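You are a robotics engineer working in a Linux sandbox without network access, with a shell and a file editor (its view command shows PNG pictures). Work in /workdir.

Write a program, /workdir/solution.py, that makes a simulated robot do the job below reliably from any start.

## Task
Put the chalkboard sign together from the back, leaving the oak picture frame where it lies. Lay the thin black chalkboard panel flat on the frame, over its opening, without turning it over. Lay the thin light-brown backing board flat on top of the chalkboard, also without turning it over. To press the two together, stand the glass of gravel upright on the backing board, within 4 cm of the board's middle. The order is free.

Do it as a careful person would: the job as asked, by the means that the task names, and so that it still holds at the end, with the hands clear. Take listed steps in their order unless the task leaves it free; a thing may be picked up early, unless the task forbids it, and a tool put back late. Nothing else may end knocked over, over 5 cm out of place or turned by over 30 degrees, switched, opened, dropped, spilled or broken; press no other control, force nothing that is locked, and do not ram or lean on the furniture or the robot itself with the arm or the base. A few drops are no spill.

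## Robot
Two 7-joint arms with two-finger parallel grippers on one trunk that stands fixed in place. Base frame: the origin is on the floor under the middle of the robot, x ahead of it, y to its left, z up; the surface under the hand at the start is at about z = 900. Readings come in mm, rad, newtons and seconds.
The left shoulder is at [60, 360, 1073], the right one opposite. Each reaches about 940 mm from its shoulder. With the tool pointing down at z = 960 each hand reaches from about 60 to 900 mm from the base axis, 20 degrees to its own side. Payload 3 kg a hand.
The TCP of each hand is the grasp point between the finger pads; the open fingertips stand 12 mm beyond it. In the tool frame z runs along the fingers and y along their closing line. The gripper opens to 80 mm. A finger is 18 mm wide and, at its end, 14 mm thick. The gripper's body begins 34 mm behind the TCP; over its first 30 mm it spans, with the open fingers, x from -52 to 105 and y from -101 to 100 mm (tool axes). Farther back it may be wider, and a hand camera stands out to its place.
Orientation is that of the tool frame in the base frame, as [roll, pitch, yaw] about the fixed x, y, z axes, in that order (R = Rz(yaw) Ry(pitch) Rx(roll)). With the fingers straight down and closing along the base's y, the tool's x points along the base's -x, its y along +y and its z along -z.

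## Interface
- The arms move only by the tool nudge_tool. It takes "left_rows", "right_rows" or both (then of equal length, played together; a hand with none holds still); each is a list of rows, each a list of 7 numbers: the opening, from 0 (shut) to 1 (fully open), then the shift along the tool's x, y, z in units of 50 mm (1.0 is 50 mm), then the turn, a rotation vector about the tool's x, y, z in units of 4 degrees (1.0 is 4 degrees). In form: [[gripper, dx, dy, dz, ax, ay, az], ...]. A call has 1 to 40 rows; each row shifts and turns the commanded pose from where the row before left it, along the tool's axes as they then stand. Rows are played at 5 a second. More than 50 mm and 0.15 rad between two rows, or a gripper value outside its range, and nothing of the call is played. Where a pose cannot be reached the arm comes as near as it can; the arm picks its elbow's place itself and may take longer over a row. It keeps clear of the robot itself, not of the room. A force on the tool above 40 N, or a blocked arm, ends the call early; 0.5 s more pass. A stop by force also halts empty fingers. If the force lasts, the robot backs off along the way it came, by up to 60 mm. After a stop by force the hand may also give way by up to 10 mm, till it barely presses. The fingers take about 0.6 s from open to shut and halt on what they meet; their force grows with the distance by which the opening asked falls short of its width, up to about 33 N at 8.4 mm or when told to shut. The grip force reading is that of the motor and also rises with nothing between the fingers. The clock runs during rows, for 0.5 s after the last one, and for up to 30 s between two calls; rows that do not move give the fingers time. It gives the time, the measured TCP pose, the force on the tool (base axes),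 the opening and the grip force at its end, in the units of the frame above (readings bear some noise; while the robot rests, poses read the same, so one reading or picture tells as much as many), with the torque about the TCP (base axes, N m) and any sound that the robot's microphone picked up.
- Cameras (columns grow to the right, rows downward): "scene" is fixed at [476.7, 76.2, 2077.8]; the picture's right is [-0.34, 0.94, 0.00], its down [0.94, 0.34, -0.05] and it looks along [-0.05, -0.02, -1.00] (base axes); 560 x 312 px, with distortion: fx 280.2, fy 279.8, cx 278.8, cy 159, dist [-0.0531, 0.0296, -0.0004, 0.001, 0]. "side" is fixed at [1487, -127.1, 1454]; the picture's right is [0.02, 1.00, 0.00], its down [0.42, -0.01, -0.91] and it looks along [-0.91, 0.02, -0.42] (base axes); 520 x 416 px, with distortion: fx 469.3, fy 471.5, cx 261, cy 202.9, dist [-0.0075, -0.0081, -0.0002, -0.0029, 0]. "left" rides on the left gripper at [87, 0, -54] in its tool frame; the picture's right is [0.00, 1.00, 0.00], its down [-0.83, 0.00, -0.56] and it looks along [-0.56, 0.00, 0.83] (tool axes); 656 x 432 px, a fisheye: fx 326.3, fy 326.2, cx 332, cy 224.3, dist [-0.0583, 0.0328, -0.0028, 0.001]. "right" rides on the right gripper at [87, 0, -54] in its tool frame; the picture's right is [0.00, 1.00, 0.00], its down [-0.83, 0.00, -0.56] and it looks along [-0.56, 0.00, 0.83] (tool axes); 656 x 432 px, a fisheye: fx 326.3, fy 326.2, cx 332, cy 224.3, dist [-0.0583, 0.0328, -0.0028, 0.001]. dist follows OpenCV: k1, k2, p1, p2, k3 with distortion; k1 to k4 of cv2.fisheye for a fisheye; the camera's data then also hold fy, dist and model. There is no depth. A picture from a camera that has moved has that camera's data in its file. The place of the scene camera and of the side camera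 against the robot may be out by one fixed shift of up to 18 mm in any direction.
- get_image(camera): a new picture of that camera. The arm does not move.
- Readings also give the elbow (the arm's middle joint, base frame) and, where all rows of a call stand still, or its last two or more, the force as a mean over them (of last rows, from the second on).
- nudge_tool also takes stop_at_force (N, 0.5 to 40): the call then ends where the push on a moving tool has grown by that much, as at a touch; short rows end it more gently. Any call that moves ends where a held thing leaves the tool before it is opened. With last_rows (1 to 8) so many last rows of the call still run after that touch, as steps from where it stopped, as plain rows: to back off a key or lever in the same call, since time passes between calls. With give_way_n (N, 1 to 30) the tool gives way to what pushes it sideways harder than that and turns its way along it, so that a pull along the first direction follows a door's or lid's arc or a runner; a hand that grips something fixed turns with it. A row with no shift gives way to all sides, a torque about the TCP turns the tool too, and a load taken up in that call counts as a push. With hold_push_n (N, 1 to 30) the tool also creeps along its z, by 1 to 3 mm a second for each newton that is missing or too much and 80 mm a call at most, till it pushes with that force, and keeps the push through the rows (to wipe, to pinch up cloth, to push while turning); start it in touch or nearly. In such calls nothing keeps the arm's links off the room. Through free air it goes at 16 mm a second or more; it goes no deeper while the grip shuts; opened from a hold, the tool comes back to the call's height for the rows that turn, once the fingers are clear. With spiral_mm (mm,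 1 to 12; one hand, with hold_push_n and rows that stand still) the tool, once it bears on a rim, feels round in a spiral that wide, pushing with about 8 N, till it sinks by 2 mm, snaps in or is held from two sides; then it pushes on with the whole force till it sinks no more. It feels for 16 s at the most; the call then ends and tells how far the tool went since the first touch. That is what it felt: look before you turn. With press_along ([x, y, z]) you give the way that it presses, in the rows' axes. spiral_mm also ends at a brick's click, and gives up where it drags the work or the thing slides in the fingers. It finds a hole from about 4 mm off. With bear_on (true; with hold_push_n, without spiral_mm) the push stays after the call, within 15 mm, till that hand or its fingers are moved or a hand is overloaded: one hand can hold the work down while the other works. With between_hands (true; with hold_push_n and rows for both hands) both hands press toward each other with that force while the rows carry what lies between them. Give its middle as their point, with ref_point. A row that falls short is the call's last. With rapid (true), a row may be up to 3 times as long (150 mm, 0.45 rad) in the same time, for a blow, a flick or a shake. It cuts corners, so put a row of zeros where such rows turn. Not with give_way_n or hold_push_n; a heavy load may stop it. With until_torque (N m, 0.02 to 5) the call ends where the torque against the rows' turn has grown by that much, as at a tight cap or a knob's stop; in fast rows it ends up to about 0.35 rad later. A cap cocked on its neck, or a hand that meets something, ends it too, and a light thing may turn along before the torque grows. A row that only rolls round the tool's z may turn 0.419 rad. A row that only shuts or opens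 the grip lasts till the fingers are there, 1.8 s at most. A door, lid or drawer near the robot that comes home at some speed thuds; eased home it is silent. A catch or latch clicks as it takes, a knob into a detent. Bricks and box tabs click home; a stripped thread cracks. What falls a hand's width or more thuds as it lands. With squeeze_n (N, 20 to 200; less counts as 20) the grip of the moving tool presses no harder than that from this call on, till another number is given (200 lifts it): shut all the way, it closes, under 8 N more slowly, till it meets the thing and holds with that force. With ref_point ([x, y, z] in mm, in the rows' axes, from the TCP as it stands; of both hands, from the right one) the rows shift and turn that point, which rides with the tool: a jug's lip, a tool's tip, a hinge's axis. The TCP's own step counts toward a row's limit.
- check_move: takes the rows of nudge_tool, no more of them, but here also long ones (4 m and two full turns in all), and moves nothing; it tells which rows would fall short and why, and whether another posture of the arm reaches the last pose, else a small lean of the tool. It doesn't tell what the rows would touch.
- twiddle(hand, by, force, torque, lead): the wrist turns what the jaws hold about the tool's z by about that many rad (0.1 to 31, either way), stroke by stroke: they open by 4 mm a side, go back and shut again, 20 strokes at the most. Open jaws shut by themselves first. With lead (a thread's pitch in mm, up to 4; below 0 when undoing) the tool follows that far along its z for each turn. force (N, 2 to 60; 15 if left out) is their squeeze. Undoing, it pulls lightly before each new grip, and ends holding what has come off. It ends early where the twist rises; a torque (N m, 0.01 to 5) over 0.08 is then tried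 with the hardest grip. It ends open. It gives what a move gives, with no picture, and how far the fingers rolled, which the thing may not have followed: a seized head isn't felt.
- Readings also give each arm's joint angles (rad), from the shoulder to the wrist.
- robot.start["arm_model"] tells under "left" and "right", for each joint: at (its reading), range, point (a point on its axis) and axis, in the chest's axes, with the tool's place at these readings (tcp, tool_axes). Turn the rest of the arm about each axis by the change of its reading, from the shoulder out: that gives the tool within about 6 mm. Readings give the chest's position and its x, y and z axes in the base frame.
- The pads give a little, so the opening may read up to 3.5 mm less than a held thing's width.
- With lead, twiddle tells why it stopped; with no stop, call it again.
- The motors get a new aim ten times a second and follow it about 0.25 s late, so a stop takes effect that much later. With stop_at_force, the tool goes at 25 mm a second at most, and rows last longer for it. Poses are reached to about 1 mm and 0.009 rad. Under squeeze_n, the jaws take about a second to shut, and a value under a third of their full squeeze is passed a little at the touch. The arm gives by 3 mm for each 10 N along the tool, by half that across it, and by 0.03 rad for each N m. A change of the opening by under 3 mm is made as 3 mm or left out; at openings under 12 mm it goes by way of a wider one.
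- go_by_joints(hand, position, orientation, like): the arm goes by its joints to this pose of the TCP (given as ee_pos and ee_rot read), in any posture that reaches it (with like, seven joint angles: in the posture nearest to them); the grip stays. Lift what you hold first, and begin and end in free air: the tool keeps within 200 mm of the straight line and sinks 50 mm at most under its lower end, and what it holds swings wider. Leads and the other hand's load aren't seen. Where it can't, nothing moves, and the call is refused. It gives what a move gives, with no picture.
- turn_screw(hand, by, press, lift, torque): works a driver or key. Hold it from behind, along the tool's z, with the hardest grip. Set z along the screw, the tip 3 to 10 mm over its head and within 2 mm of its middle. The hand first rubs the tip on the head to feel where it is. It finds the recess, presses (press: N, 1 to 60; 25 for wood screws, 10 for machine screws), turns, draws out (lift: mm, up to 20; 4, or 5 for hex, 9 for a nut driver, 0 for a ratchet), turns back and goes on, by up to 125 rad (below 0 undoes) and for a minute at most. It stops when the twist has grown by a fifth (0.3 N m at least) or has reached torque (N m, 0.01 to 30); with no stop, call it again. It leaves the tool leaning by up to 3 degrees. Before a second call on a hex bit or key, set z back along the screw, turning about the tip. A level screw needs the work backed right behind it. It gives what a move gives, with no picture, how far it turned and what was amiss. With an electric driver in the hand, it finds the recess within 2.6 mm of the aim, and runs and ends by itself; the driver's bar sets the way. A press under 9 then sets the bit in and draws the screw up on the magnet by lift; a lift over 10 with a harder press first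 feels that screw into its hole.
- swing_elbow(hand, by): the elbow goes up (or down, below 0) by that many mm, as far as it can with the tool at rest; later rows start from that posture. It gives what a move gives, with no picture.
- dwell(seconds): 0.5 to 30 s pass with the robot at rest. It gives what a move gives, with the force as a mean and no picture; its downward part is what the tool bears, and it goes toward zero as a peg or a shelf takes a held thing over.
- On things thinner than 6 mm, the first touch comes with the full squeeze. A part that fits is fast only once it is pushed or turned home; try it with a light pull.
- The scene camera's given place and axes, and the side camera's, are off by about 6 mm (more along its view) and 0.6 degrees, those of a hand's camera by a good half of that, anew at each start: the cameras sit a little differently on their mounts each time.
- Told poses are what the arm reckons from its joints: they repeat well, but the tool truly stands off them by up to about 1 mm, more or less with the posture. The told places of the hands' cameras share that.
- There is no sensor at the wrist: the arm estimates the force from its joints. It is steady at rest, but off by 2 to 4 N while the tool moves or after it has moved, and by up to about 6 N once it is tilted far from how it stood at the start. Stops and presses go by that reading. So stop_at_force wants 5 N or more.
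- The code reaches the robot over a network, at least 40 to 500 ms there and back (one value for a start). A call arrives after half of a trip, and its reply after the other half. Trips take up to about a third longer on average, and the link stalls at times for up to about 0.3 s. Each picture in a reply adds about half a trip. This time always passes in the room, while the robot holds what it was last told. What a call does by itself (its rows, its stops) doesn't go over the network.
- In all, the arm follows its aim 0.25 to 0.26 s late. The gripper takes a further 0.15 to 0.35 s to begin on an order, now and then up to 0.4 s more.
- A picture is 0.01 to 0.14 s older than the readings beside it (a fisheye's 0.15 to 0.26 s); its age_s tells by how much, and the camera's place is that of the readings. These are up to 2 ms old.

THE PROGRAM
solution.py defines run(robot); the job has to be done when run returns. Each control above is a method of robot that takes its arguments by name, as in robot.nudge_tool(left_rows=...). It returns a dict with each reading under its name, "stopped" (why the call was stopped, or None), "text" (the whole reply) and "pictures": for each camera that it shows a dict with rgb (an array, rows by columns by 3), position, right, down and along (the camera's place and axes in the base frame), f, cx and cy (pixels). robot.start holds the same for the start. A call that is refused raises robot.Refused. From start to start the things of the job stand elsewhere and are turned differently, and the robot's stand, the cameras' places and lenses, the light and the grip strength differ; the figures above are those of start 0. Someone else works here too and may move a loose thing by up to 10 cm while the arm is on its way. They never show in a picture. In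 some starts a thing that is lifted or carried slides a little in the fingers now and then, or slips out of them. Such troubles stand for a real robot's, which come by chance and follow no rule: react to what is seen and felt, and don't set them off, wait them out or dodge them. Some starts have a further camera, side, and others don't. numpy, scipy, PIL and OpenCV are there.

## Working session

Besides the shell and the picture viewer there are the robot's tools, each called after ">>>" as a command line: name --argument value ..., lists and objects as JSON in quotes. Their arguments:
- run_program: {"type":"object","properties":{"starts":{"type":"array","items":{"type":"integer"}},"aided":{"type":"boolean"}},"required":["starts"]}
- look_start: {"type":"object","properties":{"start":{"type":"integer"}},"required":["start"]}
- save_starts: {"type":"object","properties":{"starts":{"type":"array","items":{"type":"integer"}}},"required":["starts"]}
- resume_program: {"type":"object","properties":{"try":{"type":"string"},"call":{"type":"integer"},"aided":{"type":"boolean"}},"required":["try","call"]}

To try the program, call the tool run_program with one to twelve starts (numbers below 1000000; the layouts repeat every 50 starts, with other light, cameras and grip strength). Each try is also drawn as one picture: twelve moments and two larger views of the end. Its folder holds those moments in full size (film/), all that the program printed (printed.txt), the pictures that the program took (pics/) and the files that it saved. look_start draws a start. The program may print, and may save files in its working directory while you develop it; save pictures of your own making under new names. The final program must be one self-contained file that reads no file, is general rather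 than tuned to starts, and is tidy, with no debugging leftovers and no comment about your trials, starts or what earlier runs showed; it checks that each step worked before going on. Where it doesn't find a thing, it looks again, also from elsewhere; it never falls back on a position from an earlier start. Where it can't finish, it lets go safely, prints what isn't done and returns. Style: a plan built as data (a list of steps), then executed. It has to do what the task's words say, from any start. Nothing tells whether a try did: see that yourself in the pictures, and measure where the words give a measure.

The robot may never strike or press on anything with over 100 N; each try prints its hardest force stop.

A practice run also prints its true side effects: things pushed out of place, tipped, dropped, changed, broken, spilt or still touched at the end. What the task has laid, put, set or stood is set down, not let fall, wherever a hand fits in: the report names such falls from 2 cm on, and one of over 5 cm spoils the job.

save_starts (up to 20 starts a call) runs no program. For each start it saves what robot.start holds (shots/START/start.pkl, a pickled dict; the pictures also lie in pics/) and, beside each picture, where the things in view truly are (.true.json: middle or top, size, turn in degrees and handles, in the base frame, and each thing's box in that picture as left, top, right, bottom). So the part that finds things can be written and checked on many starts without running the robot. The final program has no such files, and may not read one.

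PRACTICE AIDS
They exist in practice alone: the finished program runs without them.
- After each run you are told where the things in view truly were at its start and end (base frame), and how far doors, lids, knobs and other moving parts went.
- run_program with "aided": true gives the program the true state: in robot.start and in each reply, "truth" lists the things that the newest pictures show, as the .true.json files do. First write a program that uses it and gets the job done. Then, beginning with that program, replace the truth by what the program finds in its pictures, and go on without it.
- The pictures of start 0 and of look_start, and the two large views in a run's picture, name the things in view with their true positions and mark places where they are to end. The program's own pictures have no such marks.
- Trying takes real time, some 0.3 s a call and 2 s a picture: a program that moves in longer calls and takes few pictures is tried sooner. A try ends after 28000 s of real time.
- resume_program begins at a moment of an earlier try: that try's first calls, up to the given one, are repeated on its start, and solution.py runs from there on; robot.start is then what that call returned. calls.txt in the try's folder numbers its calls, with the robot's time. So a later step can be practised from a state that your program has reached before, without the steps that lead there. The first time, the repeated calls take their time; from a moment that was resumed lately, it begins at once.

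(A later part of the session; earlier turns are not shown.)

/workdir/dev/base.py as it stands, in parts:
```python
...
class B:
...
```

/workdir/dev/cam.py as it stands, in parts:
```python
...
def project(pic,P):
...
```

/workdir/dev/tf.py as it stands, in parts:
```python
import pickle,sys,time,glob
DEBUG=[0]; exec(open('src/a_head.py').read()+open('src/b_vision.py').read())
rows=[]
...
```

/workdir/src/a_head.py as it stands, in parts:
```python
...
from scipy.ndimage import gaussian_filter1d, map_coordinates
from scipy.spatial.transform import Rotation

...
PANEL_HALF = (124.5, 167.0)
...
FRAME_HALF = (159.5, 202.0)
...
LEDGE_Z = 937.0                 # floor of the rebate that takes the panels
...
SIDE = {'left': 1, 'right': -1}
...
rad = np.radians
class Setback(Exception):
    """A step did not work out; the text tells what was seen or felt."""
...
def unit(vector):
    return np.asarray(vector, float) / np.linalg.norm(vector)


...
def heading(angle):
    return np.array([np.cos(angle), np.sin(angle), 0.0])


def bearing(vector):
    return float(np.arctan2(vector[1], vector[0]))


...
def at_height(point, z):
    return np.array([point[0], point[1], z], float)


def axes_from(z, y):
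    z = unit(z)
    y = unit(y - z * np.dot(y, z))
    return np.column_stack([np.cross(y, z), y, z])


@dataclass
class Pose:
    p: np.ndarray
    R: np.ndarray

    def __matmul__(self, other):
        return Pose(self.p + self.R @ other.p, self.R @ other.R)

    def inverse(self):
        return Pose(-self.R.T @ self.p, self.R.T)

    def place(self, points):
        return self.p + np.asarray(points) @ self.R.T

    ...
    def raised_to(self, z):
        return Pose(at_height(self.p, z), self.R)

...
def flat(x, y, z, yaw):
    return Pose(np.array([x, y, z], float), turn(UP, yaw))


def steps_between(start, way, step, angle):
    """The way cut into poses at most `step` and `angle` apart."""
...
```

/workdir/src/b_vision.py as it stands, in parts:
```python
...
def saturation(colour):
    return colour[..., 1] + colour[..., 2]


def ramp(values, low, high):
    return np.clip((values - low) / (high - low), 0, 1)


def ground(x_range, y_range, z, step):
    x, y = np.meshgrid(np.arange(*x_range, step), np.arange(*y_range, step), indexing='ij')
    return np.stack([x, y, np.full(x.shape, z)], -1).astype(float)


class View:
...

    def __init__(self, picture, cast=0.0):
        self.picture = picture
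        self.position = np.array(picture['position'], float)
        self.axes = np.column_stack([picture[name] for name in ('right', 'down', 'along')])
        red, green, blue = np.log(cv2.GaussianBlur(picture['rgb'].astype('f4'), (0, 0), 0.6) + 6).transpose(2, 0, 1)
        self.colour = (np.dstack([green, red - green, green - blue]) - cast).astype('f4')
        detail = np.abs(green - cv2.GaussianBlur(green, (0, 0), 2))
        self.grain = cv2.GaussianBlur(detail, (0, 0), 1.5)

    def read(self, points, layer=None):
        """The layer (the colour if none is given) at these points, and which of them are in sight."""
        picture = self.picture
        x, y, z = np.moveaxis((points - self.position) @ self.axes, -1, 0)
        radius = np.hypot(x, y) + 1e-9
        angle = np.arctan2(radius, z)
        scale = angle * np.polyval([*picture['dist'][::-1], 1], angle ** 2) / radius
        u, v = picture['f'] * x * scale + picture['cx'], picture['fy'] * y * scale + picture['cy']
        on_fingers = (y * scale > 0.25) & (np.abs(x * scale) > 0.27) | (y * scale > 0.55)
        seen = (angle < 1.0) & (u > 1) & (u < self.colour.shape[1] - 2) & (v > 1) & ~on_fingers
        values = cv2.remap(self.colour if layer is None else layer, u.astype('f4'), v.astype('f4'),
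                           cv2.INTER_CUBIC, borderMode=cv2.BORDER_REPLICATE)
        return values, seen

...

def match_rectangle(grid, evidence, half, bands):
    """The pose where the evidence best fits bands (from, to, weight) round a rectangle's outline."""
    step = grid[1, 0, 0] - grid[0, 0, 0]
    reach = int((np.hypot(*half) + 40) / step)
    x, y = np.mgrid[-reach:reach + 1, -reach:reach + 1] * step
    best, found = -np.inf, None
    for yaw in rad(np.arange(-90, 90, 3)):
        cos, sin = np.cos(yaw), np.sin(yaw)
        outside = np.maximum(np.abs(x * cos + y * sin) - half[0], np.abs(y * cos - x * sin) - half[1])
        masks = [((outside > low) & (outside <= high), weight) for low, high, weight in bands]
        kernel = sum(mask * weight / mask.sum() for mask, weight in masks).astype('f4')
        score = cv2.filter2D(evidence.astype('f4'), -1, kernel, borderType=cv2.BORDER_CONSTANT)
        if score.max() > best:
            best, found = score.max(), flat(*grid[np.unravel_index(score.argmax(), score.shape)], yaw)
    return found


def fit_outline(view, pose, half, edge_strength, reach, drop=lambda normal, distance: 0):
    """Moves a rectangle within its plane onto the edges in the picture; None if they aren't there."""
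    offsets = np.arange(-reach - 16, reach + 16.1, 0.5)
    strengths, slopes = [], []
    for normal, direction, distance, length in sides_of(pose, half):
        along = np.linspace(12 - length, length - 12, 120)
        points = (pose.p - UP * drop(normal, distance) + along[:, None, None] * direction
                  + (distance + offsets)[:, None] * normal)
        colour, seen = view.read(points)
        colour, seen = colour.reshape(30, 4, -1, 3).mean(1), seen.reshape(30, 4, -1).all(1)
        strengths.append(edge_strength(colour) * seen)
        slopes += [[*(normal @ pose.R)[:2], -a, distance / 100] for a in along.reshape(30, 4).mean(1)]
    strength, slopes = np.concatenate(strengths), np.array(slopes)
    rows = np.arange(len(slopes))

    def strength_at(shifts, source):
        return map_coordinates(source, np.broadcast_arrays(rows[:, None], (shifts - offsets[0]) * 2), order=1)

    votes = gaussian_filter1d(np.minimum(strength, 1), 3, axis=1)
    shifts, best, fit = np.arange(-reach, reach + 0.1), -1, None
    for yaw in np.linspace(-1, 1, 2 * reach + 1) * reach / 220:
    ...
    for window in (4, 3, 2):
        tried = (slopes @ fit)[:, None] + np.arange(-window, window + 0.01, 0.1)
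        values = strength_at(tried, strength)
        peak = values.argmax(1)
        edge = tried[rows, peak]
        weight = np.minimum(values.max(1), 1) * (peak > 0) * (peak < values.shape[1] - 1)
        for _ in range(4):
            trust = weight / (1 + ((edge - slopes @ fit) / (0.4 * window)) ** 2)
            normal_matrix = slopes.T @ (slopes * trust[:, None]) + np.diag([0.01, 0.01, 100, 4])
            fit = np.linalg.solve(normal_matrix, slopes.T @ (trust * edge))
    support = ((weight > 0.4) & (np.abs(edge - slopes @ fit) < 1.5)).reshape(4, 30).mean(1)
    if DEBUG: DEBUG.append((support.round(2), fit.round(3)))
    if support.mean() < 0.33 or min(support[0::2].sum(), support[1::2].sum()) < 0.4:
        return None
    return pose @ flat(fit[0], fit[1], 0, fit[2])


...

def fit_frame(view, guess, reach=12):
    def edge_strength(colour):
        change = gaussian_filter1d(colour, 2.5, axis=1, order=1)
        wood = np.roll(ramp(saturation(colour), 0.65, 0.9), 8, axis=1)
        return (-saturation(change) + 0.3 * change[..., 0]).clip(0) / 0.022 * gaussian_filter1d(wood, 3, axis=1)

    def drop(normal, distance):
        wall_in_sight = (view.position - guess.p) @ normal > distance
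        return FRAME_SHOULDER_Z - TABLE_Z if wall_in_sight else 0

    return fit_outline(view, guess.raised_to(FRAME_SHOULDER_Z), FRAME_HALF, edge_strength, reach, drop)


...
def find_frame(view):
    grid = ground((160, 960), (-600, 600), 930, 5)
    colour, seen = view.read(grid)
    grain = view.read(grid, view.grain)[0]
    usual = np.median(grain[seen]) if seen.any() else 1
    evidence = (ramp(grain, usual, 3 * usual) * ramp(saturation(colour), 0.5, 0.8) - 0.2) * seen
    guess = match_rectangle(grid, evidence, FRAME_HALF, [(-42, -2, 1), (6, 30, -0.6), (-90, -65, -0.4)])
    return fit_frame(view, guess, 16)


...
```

View /workdir/v/a.png

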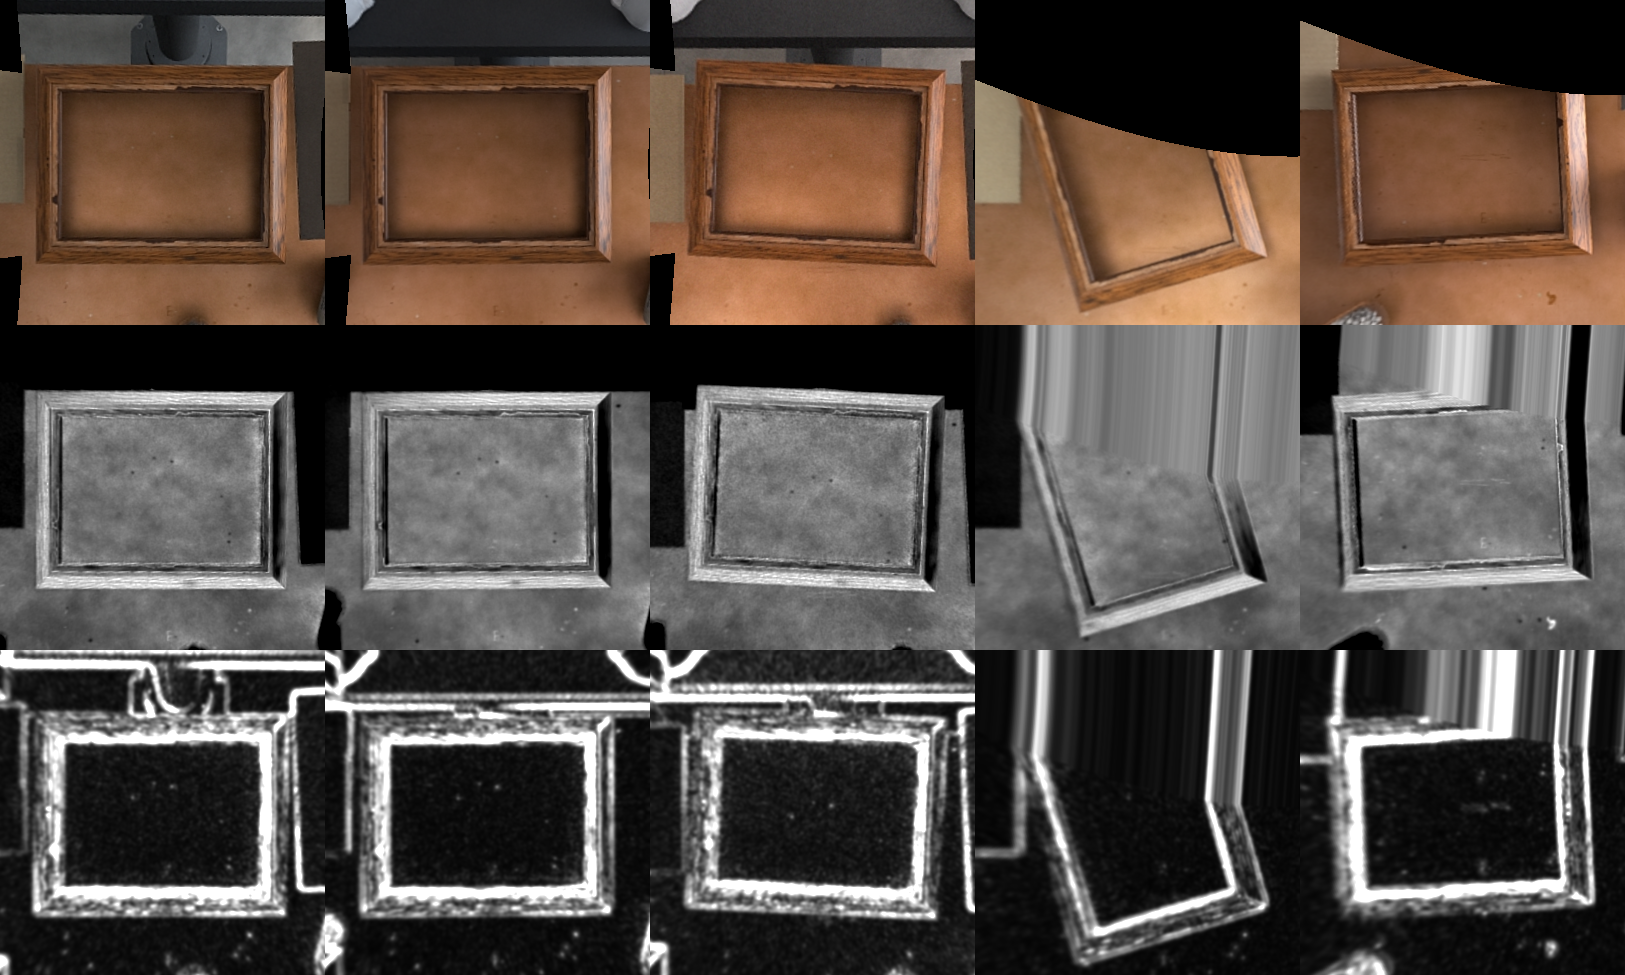

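```bash
cd /workdir; cat > src/c_robot.py <<'E'

# ---------------------------------------------------------------- the robot

CAMERA_PLACE = np.array([87.0, 0.0, -54.0])
CAMERA_SIGHT = np.array([-0.41, 0.0, 0.91])        # middle of what the fingers leave in view
SHOULDER = np.array([60.0, 360.0, 1073.0])

# Balls (x, y, z, radius) in the tool frame that fill the gripper's body, its camera and the wrist.
HAND_BALLS = np.array(
    [(x, y, z, 10) for x, y, z in product(np.linspace(-42, 42, 4), np.linspace(-91, 91, 7), (-44, -72, -100))]
    + [(x, y, z, 20) for x, y, z in product((60, 85), (-20, 20), (-54, -85))]
    + [(0, 0, z, 52) for z in (-120, -160, -205, -240)] + [(x, 0, -130, 35) for x in (-45, 45)])


def mirrored(hand, x, y, z):
    return np.array([x, SIDE[hand] * y, z], float)


def pointing(azimuth, pitch):
    """Tool axes with the fingers closing level, `pitch` below the horizon, the camera underneath."""
    return axes_from(heading(azimuth) * np.cos(pitch) - UP * np.sin(pitch), heading(azimuth + np.pi / 2))


def level_hand(hand, point, direction):
    """The tool lying on its side, one finger above the other."""
    return Pose(np.asarray(point, float), axes_from(direction, -SIDE[hand] * UP))


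def eye(place, target, yaw=0.0):
    """The tool's pose that puts its camera at a place, looking at a target."""
    R = axes_from(target - place, heading(yaw + np.pi / 2)) @ axes_from(CAMERA_SIGHT, np.array([0, 1, 0])).T
    return Pose(place - R @ CAMERA_PLACE, R)


class Arm:
    """Foresees the postures that an arm takes along a way."""

    def __init__(self, model, chest):
        self.home = np.array(model['at'])
        self.low, self.high = np.array(model['range']).T
        self.points = np.array(model['point']) + chest
        self.axes = np.array([unit(axis) for axis in model['axis']])
        self.crosses = np.array([np.cross(np.eye(3), axis) for axis in self.axes])
        self.tool = Pose(np.array(model['tcp']) + chest,
                         Rotation.from_matrix(np.array(model['tool_axes']).T).as_matrix())

    def forward(self, angles):
        """The tool's pose, and a point and the direction of each joint's axis."""
        change = (angles - self.home)[:, None, None]
        turns = np.eye(3) + np.sin(change) * self.crosses + (1 - np.cos(change)) * (self.crosses @ self.crosses)
        R, shift, points, axes = np.eye(3), np.zeros(3), np.empty((7, 3)), np.empty((7, 3))
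        for j in range(7):
            points[j], axes[j] = R @ self.points[j] + shift, R @ self.axes[j]
            R = R @ turns[j]
            shift = points[j] - R @ self.points[j]
        return Pose(shift, R) @ self.tool, points, axes

    def follow(self, angles, poses):
        """The posture at each pose in turn, or None if one is out of reach."""
        postures = []
        for goal in poses:
            for _ in range(12):
                tool, points, axes = self.forward(angles)
                error = np.append((goal.p - tool.p) / 300, Rotation.from_matrix(goal.R @ tool.R.T).as_rotvec())
                if np.linalg.norm(error) < 0.003:
                    break
                jacobian = np.hstack([np.cross(axes, tool.p - points) / 300, axes])
                angles = angles + jacobian @ np.linalg.solve(jacobian.T @ jacobian + 4e-4 * np.eye(6), error)
                angles = angles.clip(self.low + 0.06, self.high - 0.06)
            else:
                return None
            postures.append(angles)
        return postures

    def balls(self, angles):
        """Balls (x, y, z, radius) that fill the arm from above its shoulder to the gripper's body."""
        tool, points, axes = self.forward(angles)
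        wrist, back, across = points[4], axes[4], axes[5]
        links = ([(*(points[1] + share * (points[2] - points[1])), 68) for share in (0.5, 0.85)]
                 + [(*(points[3] + offset * axes[3]), 66) for offset in (-50, 50)]
                 + [(*(wrist + offset * back), 60) for offset in (0, 250, 320, 384)]
                 + [(*(wrist + offset * back + 75 * across), 52) for offset in (0, 60, 120, 180)])
        return np.vstack([links, np.column_stack([tool.place(HAND_BALLS[:, :3]), HAND_BALLS[:, 3]])])


class Rig:
    """The robot's controls in terms of poses."""

    def __init__(self, robot):
        self.robot = robot
        self.reply = robot.start
        self.arms = {hand: Arm(robot.start['arm_model'][hand], np.array(robot.start['chest position']))
                     for hand in SIDE}
        self.opening = {hand: 1.0 for hand in SIDE}

    def pose(self, hand):
        return Pose(np.array(self.reply[hand + '_ee_pos'], float),
                    Rotation.from_euler('xyz', self.reply[hand + '_ee_rot']).as_matrix())

    def angles(self, hand):
        return np.array(self.reply[hand + '_joint angles'], float)

    def width(self, hand):
        return self.reply[hand + '_gripper_width']

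    def picture(self, hand):
        return self.robot.get_image(camera=hand)['pictures'][hand]

    def rows(self, hand, way, step, angle):
        poses = [self.pose(hand)] + steps_between(self.pose(hand), way, step, angle)
        moves = [before.inverse() @ after for before, after in zip(poses, poses[1:])]
        return [[self.opening[hand], *(move.p / 50), *(Rotation.from_matrix(move.R).as_rotvec() / rad(4))]
                for move in moves]

    def play(self, rows, **options):
        """Plays each hand's rows and tells why they were stopped, if they were."""
        count = max(map(len, rows.values()))
        for first in range(0, count, 40):
            batch = {}
            for hand, own in rows.items():
                padded = own + [[self.opening[hand]] + [0] * 6] * (count - len(own))
                batch[hand + '_rows'] = np.array(padded[first:first + 40], float).tolist()
            self.reply = self.robot.nudge_tool(**batch, **options)
            if self.reply['stopped']:
                return self.reply['stopped']
        return None

    def move(self, hand, way, step=40, angle=0.11, **options):
        """Moves along the way, which has to be free."""
        self.move_all({hand: way}, step, angle, **options)

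    def move_all(self, ways, step=40, angle=0.11, **options):
        stopped = self.play({hand: self.rows(hand, way, step, angle) for hand, way in ways.items()}, **options)
        if stopped:
            raise Setback(f'a move was stopped: {stopped}')
        for hand, way in ways.items():
            if np.linalg.norm(self.pose(hand).p - way[-1].p) > 12:
                raise Setback(f'the {hand} hand fell short of its aim')

    def feel(self, hand, goal, step=3, force=5):
        """Creeps toward the goal and tells whether something was touched on the way."""
        return bool(self.play({hand: self.rows(hand, [goal], step, 0.05)}, stop_at_force=force))

    def set_fingers(self, hand, opening, rows=1, **options):
        shares = np.linspace(self.opening[hand], opening, rows + 1)[1:]
        self.opening[hand] = opening
        self.play({hand: [[share] + [0] * 6 for share in [*shares, opening, opening, opening]]}, **options)

    def jump(self, hand, pose, like):
        """Goes through free air, joint by joint, into a given posture."""
        self.reply = self.robot.go_by_joints(hand=hand, position=pose.p.tolist(), like=like.tolist(),
                                             orientation=Rotation.from_matrix(pose.R).as_euler('xyz').tolist())

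E
cat > dev/ball.py <<'E'
import pickle,sys
sys.path.insert(0,'dev'); from cam import project
DEBUG=[]; exec(''.join(open(f'src/{n}.py').read() for n in('a_head','b_vision','c_robot')))
ims=[]
for s in (0,2):
  st=pickle.load(open(f'shots/{s}/start.pkl','rb'))
  for cam in ('side','scene'):
    p=st['pictures'][cam]; im=cv2.resize(p['rgb'][...,::-1],None,fx=1.6,fy=1.6,interpolation=cv2.INTER_CUBIC)
    for h in SIDE:
        A=Arm(st['arm_model'][h],np.array(st['chest position'])); B=A.balls(A.home)
        u,v,ok=project(p,B[:,:3]); d=(B[:,:3]-p['position'])@p['along']
        for a,b,r in zip(u,v,B[:,3]*p['f']/d): cv2.circle(im,(int(a*1.6),int(b*1.6)),int(r*1.6),(0,0,255),1)
    c=np.zeros((500,900,3),'u1'); im=im[:500,:900]; c[:im.shape[0],:im.shape[1]]=im; ims.append(c)
cv2.imwrite('v/a.png',np.vstack([np.hstack(ims[:2]),np.hstack(ims[2:])]))
E
python3 dev/ball.py
```

```text
(no output)
```

View /workdir/v/a.png

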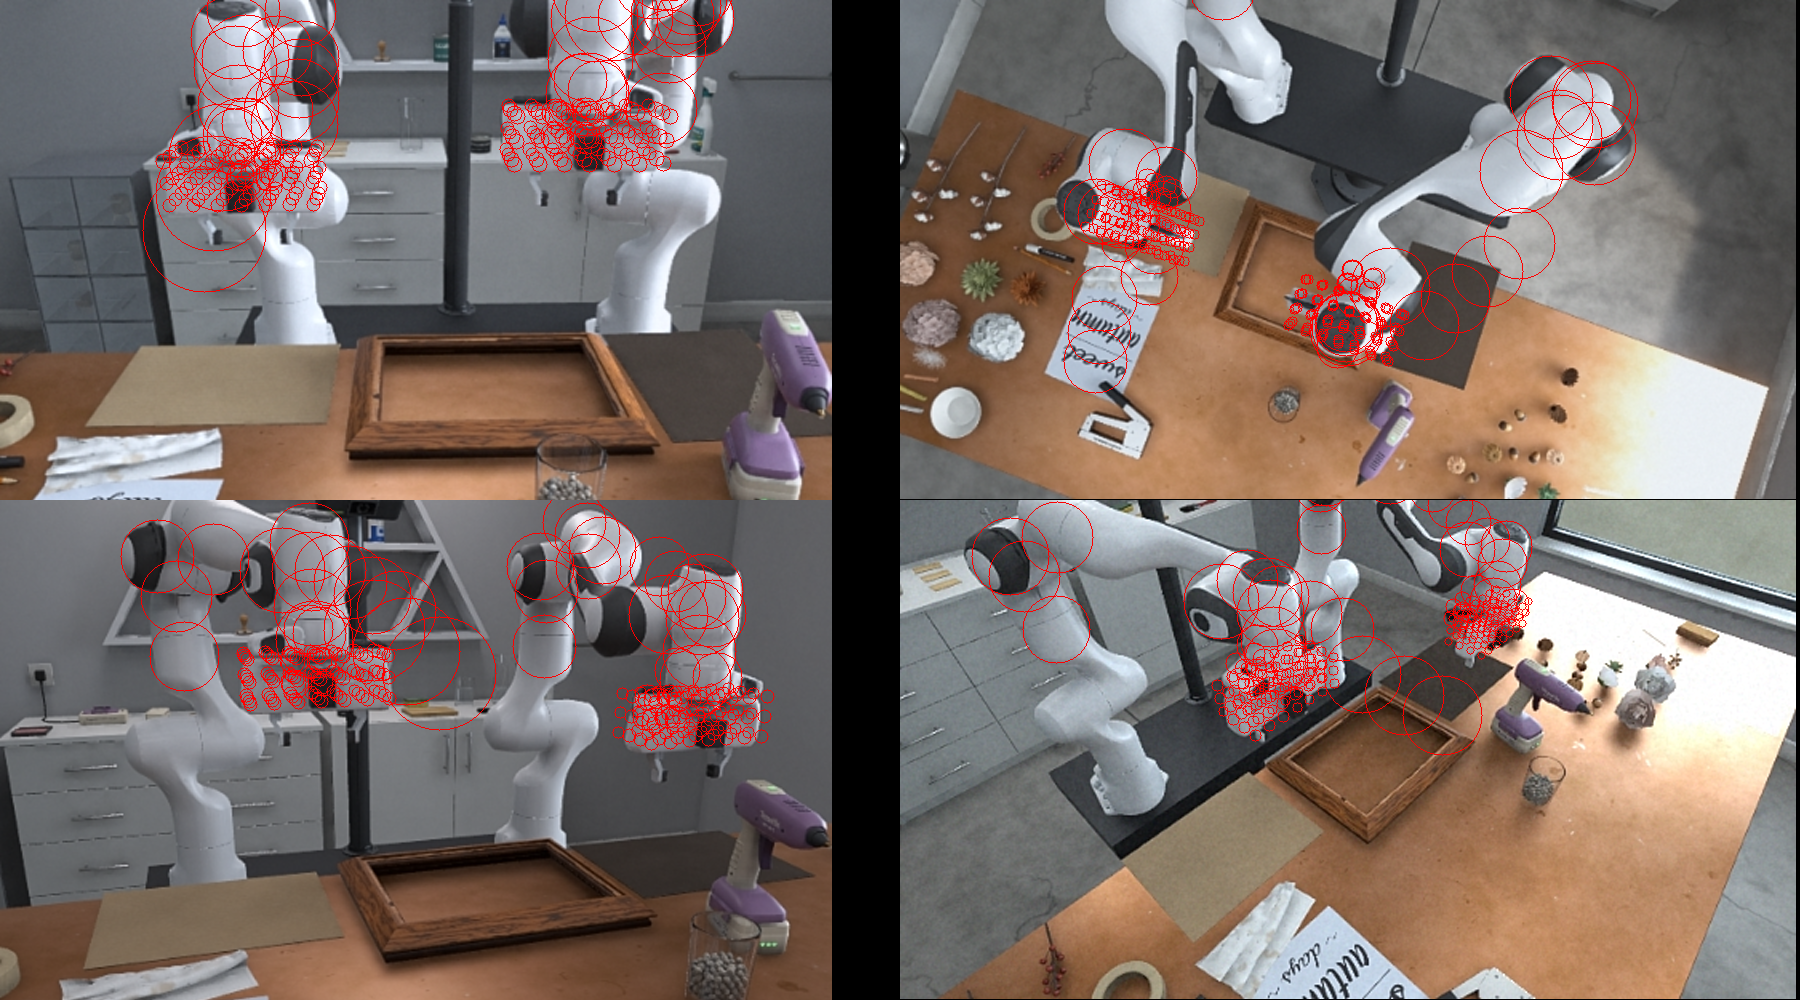

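```bash
cd /workdir; python3 - <<'E'
import pickle,numpy as np,cv2
np.set_printoptions(precision=2,suppress=True,linewidth=200)
for s in (0,2,3):
    st=pickle.load(open(f'shots/{s}/start.pkl','rb'))
    for h in ('left','right'):
        m=st['arm_model'][h]; print(s,h,np.array(m['at']),'\n ',np.array(m['axis']).ravel(),'\n ',np.array(m['range']).ravel())
ims=[]
for s in range(1,13):
    st=pickle.load(open(f'shots/{s}/start.pkl','rb')); ims.append(cv2.resize(st['pictures']['scene']['rgb'][...,::-1],(460,290)))
cv2.imwrite('v/a.png',np.vstack([np.hstack(ims[i:i+4]) for i in (0,4,8)]))
E
```

```text
0 left [ 0.38 -0.04  0.1   1.78  0.    1.41  0.49] 
  [ 0.    0.   -1.    0.38  0.93  0.    0.04 -0.02 -1.    0.47  0.88  0.   -0.87  0.46  0.16  0.47  0.88  0.    0.   -0.    1.  ] 
  [-2.86  2.86 -1.73  1.73 -2.86  2.86  0.1   3.04 -2.86  2.86 -0.58  3.12 -3.65  2.08]
0 right [-0.01 -0.33  0.07  2.23  0.02  1.25  0.05] 
  [ 0.    0.    1.    0.01  1.    0.   -0.33  0.    0.95 -0.06  1.   -0.02  0.95  0.04 -0.32 -0.05  1.    0.   -0.    0.   -1.  ] 
  [-2.86  2.86 -1.73  1.73 -2.86  2.86  0.1   3.04 -2.86  2.86 -0.58  3.12 -3.65  2.08]
2 left [ 0.06  0.   -0.    1.97  0.    1.17  0.06] 
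  [ 0.    0.   -1.    0.06  1.    0.   -0.    0.   -1.    0.06  1.    0.   -0.92  0.05  0.39  0.06  1.    0.    0.    0.    1.  ] 
  [-2.86  2.86 -1.73  1.73 -2.86  2.86  0.1   3.04 -2.86  2.86 -0.58  3.12 -3.65  2.08]
2 right [ 0.18 -0.27  0.16  2.11  0.04  1.3   0.32] 
  [ 0.    0.    1.   -0.18  0.98  0.   -0.26 -0.05  0.96 -0.32  0.95 -0.04  0.91  0.3  -0.27 -0.31  0.95  0.   -0.    0.   -1.  ] 
  [-2.86  2.86 -1.73  1.73 -2.86  2.86  0.1   3.04 -2.86  2.86 -0.58  3.12 -3.65  2.08]
3 left [ 0.28  0.28  0.07  1.51 -0.02  1.36  0.35] 
  [ 0.    0.   -1.    0.27  0.96  0.   -0.26  0.08 -0.96  0.34  0.94 -0.02 -0.92  0.33  0.21  0.34  0.94 -0.    0.   -0.    1.  ] 
  [-2.86  2.86 -1.73  1.73 -2.86  2.86  0.1   3.04 -2.86  2.86 -0.58  3.12 -3.65  2.08]
3 right [ 0.09 -0.36  0.08  2.21  0.03  1.29  0.15] 
  [ 0.    0.    1.   -0.09  1.    0.   -0.35 -0.03  0.94 -0.16  0.99 -0.03  0.95  0.15 -0.28 -0.16  0.99 -0.    0.   -0.   -1.  ] 
  [-2.86  2.86 -1.73  1.73 -2.86  2.86  0.1   3.04 -2.86  2.86 -0.58  3.12 -3.65  2.08]
```

View /workdir/v/a.png

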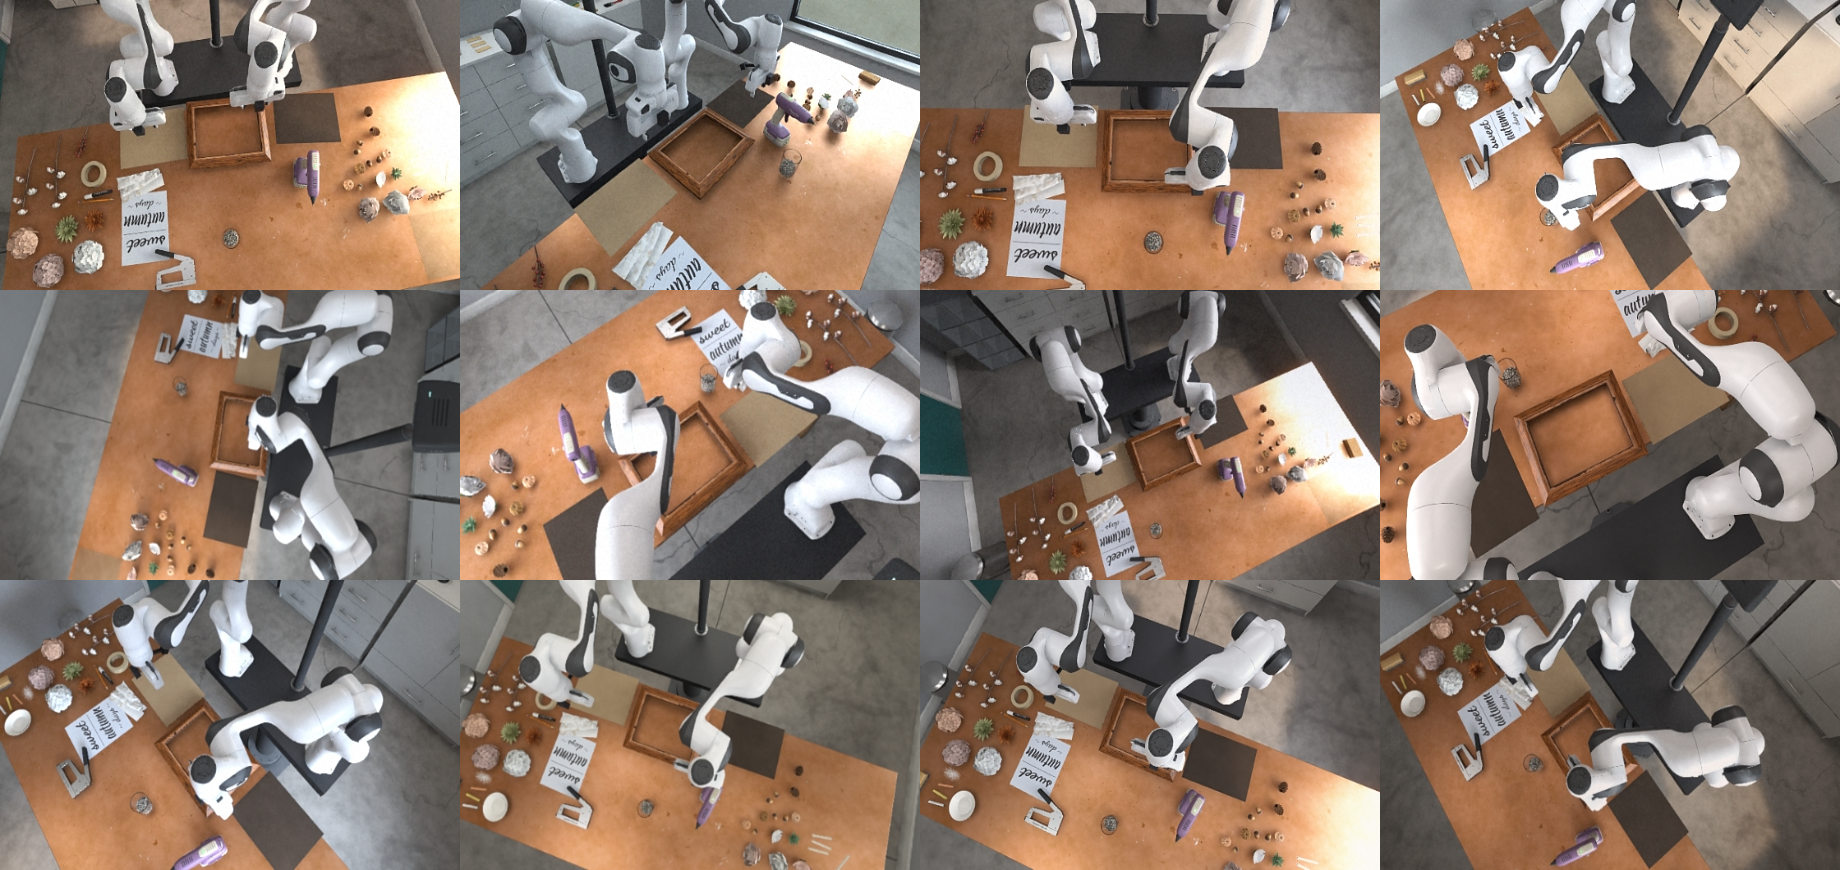

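```bash
cd /workdir; python3 - <<'E'
import re
s=open('src/c_robot.py').read()
s=s.replace("def __init__(self, model, chest):\n        self.home","def __init__(self, model, chest, side):\n        self.side = side\n        self.home")
s=s.replace("wrist, back, across = points[4], axes[4], axes[5]","wrist, back, inward = points[4], self.side * axes[4], -self.side * axes[5]")
s=s.replace("""+ [(*(wrist + offset * back), 60) for offset in (0, 250, 320, 384)]
                 + [(*(wrist + offset * back + 75 * across), 52) for offset in (0, 60, 120, 180)])""",
"""+ [(*(wrist + offset * back), 60) for offset in (250, 320, 384)]
                 + [(*(wrist + offset * back + 75 * inward), 52) for offset in (0, 60, 120, 180)]
                 + [(*(wrist + offset * inward), 54) for offset in (-30, 20)])""")
s=s.replace("""self.arms = {hand: Arm(robot.start['arm_model'][hand], np.array(robot.start['chest position']))
                     for hand in SIDE}""","""chest = np.array(robot.start['chest position'])
        self.arms = {hand: Arm(robot.start['arm_model'][hand], chest, side) for hand, side in SIDE.items()}""")
open('src/c_robot.py','w').write(s)
s=open('src/b_vision.py').read()
s=s.replace("""    def __init__(self, picture, cast=0.0):
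        self.picture = picture
        self.position = np.array(picture['position'], float)
        self.axes = np.column_stack([picture[name] for name in ('right', 'down', 'along')])
""","""    def __init__(self, picture, mount, cast):
        self.picture = picture
        axes = np.column_stack([picture[name] for name in ('right', 'down', 'along')])
        self.camera = Pose(np.array(picture['position'], float), axes) @ mount
""")
s=s.replace("np.moveaxis((points - self.position) @ self.axes, -1, 0)","np.moveaxis(self.camera.inverse().place(points), -1, 0)")
s=s.replace("view.position - guess.p","view.camera.p - guess.p")
s=s.replace("""    strengths, slopes = [], []
""","""    strengths, slopes, feet, normals = [], [], [], []
""")
s=s.replace("""        slopes += [[*(normal @ pose.R)[:2], -a, distance / 100] for a in along.reshape(30, 4).mean(1)]
""","""        for place in along.reshape(30, 4).mean(1):
            slopes.append([*(normal @ pose.R)[:2], -place, 1])
            feet.append(pose.p + distance * normal + place * direction)
            normals.append(normal)
""")
s=s.replace("np.diag([0.01, 0.01, 100, 4])","np.diag([0.01, 0.01, 100, 2])")
s=s.replace("""    support = ((weight > 0.4) & (np.abs(edge - slopes @ fit) < 1.5)).reshape(4, 30).mean(1)
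""","""    good = (weight > 0.4) & (np.abs(edge - slopes @ fit) < 1.5)
    support = good.reshape(4, 30).mean(1)
""")
s=s.replace("""    return pose @ flat(fit[0], fit[1], 0, fit[2])
""","""    return Sighting(pose @ flat(fit[0], fit[1], 0, fit[2]), view, (feet + edge[:, None] * normals)[good])
""")
s=s.replace("""def match_rectangle(""","""@dataclass
class Sighting:
    pose: Pose
    view: View
    edge: np.ndarray        # the points of its outline that were seen


def match_rectangle(""")
s=s.replace("""    grain = view.read(grid, view.grain)[0]
    usual = np.median(grain[seen]) if seen.any() else 1
    evidence = (ramp(grain, usual, 3 * usual) * ramp(saturation(colour), 0.5, 0.8) - 0.2) * seen
    guess = match_rectangle(grid, evidence, FRAME_HALF, [(-42, -2, 1), (6, 30, -0.6), (-90, -65, -0.4)])
    return fit_frame(view, guess, 16)
""","""    evidence = (ramp(view.read(grid, view.grain)[0], 0.02, 0.12) - 0.2) * seen
    rebate = [(-44, -30, 1), (-30, -4, 0.3), (8, 30, -0.3), (-90, -56, -1)]
    return fit_frame(view, match_rectangle(grid, evidence, FRAME_HALF, rebate))
""").replace("""    grid = ground((160, 960), (-600, 600), 930, 5)
    colour, seen = view.read(grid)
""","""    grid = ground((160, 960), (-600, 600), LEDGE_Z, 5)
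    seen = view.read(grid)[1]
""")
s=s.replace("def fit_frame(view, guess, reach=12)","def fit_frame(view, guess, reach=8)")
s+='''
def mount_error(sightings):
    """How the camera sits off its told place, from views of one panel; None if they disagree."""
    first = sightings[0].pose
    prior = np.array([3, 3, 3, rad(0.35), rad(0.35), rad(0.35), 1e3, 1e3, 1e3, 1])

    def mount(values):
        return Pose(values[:3], Rotation.from_rotvec(values[3:6]).as_matrix())

    def misses(values):
        panel, result = first @ flat(values[6], values[7], 0, values[8]), []
        for sighting in sightings:
            told = sighting.view.camera
            camera = told @ mount(values)
            rays = told.inverse().place(sighting.edge) @ camera.R.T
            height = camera.p[2] - first.p[2]
            local = panel.inverse().place(camera.p - rays * height / rays[:, 2:])
            result.append((np.abs(local[:, :2]) - PANEL_HALF).max(1) - values[9] * height / 500)
        return np.concatenate(result)

    values = least_squares(lambda v: np.append(misses(v) / 1.2, v / prior), np.zeros(10), loss='soft_l1').x
    if DEBUG: DEBUG.append((np.abs(misses(values)).mean(), values))
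    return mount(values) if np.abs(misses(values)).mean() < 0.8 and np.abs(values / prior).max() < 4 else None

'''
open('src/b_vision.py','w').write(s)
s=open('src/a_head.py').read()
s=s.replace("from scipy.spatial.transform","from scipy.optimize import least_squares\nfrom scipy.spatial import cKDTree\nfrom scipy.spatial.distance import cdist\nfrom scipy.spatial.transform")
open('src/a_head.py','w').write(s)
E
cat > dev/e7.py <<'E'
import pickle
DEBUG=[]
def run(robot):
    rig=Rig(robot); T={t['name']:t for t in robot.start['truth']}; D={}
    def pic(h,n):
        r=robot.get_image(camera=h); D[h[0].upper()+n]=r['pictures'][h]
        for t in r['truth']: T[t['name']]=t
    def both(f,n,pre=lambda h:[]):
        try: rig.move_all({h:pre(h)+[f(h)] for h in SIDE},45,0.13)
        except Setback as e: print(n,e)
        if n:
            for h in SIDE: pic(h,n)
    home=lambda h:eye(mirrored(h,470,300,1420),mirrored(h,470,260,900))
    both(home,'1',lambda h:[rig.pose(h).raised_to(1260)])
    c={'left':np.array(T['chalkboard panel']['centre']),'right':np.array(T['backing board']['centre'])}
    both(lambda h:eye(c[h]+mirrored(h,0,-40,420),c[h],SIDE[h]*rad(80)),'a')
    both(lambda h:eye(c[h]+mirrored(h,20,60,370),c[h],-SIDE[h]*rad(80)),'b')
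    both(lambda h:eye(mirrored(h,560,220,1400),mirrored(h,780,120,900)),'2')
    both(home,'')
    f=np.array(T['oak picture frame']['centre']); x=min(f[0],500)
    for h in SIDE:
        for n,y in (('f',60),('g',260)):
            try: rig.move(h,[eye(np.array([x,f[1]+SIDE[h]*y,1390]),f)],45,0.13)
            except Setback as e: print(h,n,e)
            pic(h,n)
        rig.move(h,[home(h)],45,0.13)
    g=np.array(T['glass of gravel']['centre']); h='left' if g[1]>0 else 'right'
    az=bearing(g-mirrored(h,*SHOULDER)); R=pointing(az,rad(50))
    for n,back in (('p',150),('q',70)):
        try: rig.move(h,[Pose(at_height(g,1130 if n=='p' else 1030)-heading(az)*back,R)]); pic(h,n)
        except Setback as e: print(h,n,e)
    pickle.dump((D,T),open('data.pkl','wb'))
E
cat src/a_head.py src/b_vision.py src/c_robot.py dev/e7.py > solution.py; python3 -c "import solution"
```

```text
(no output)
```

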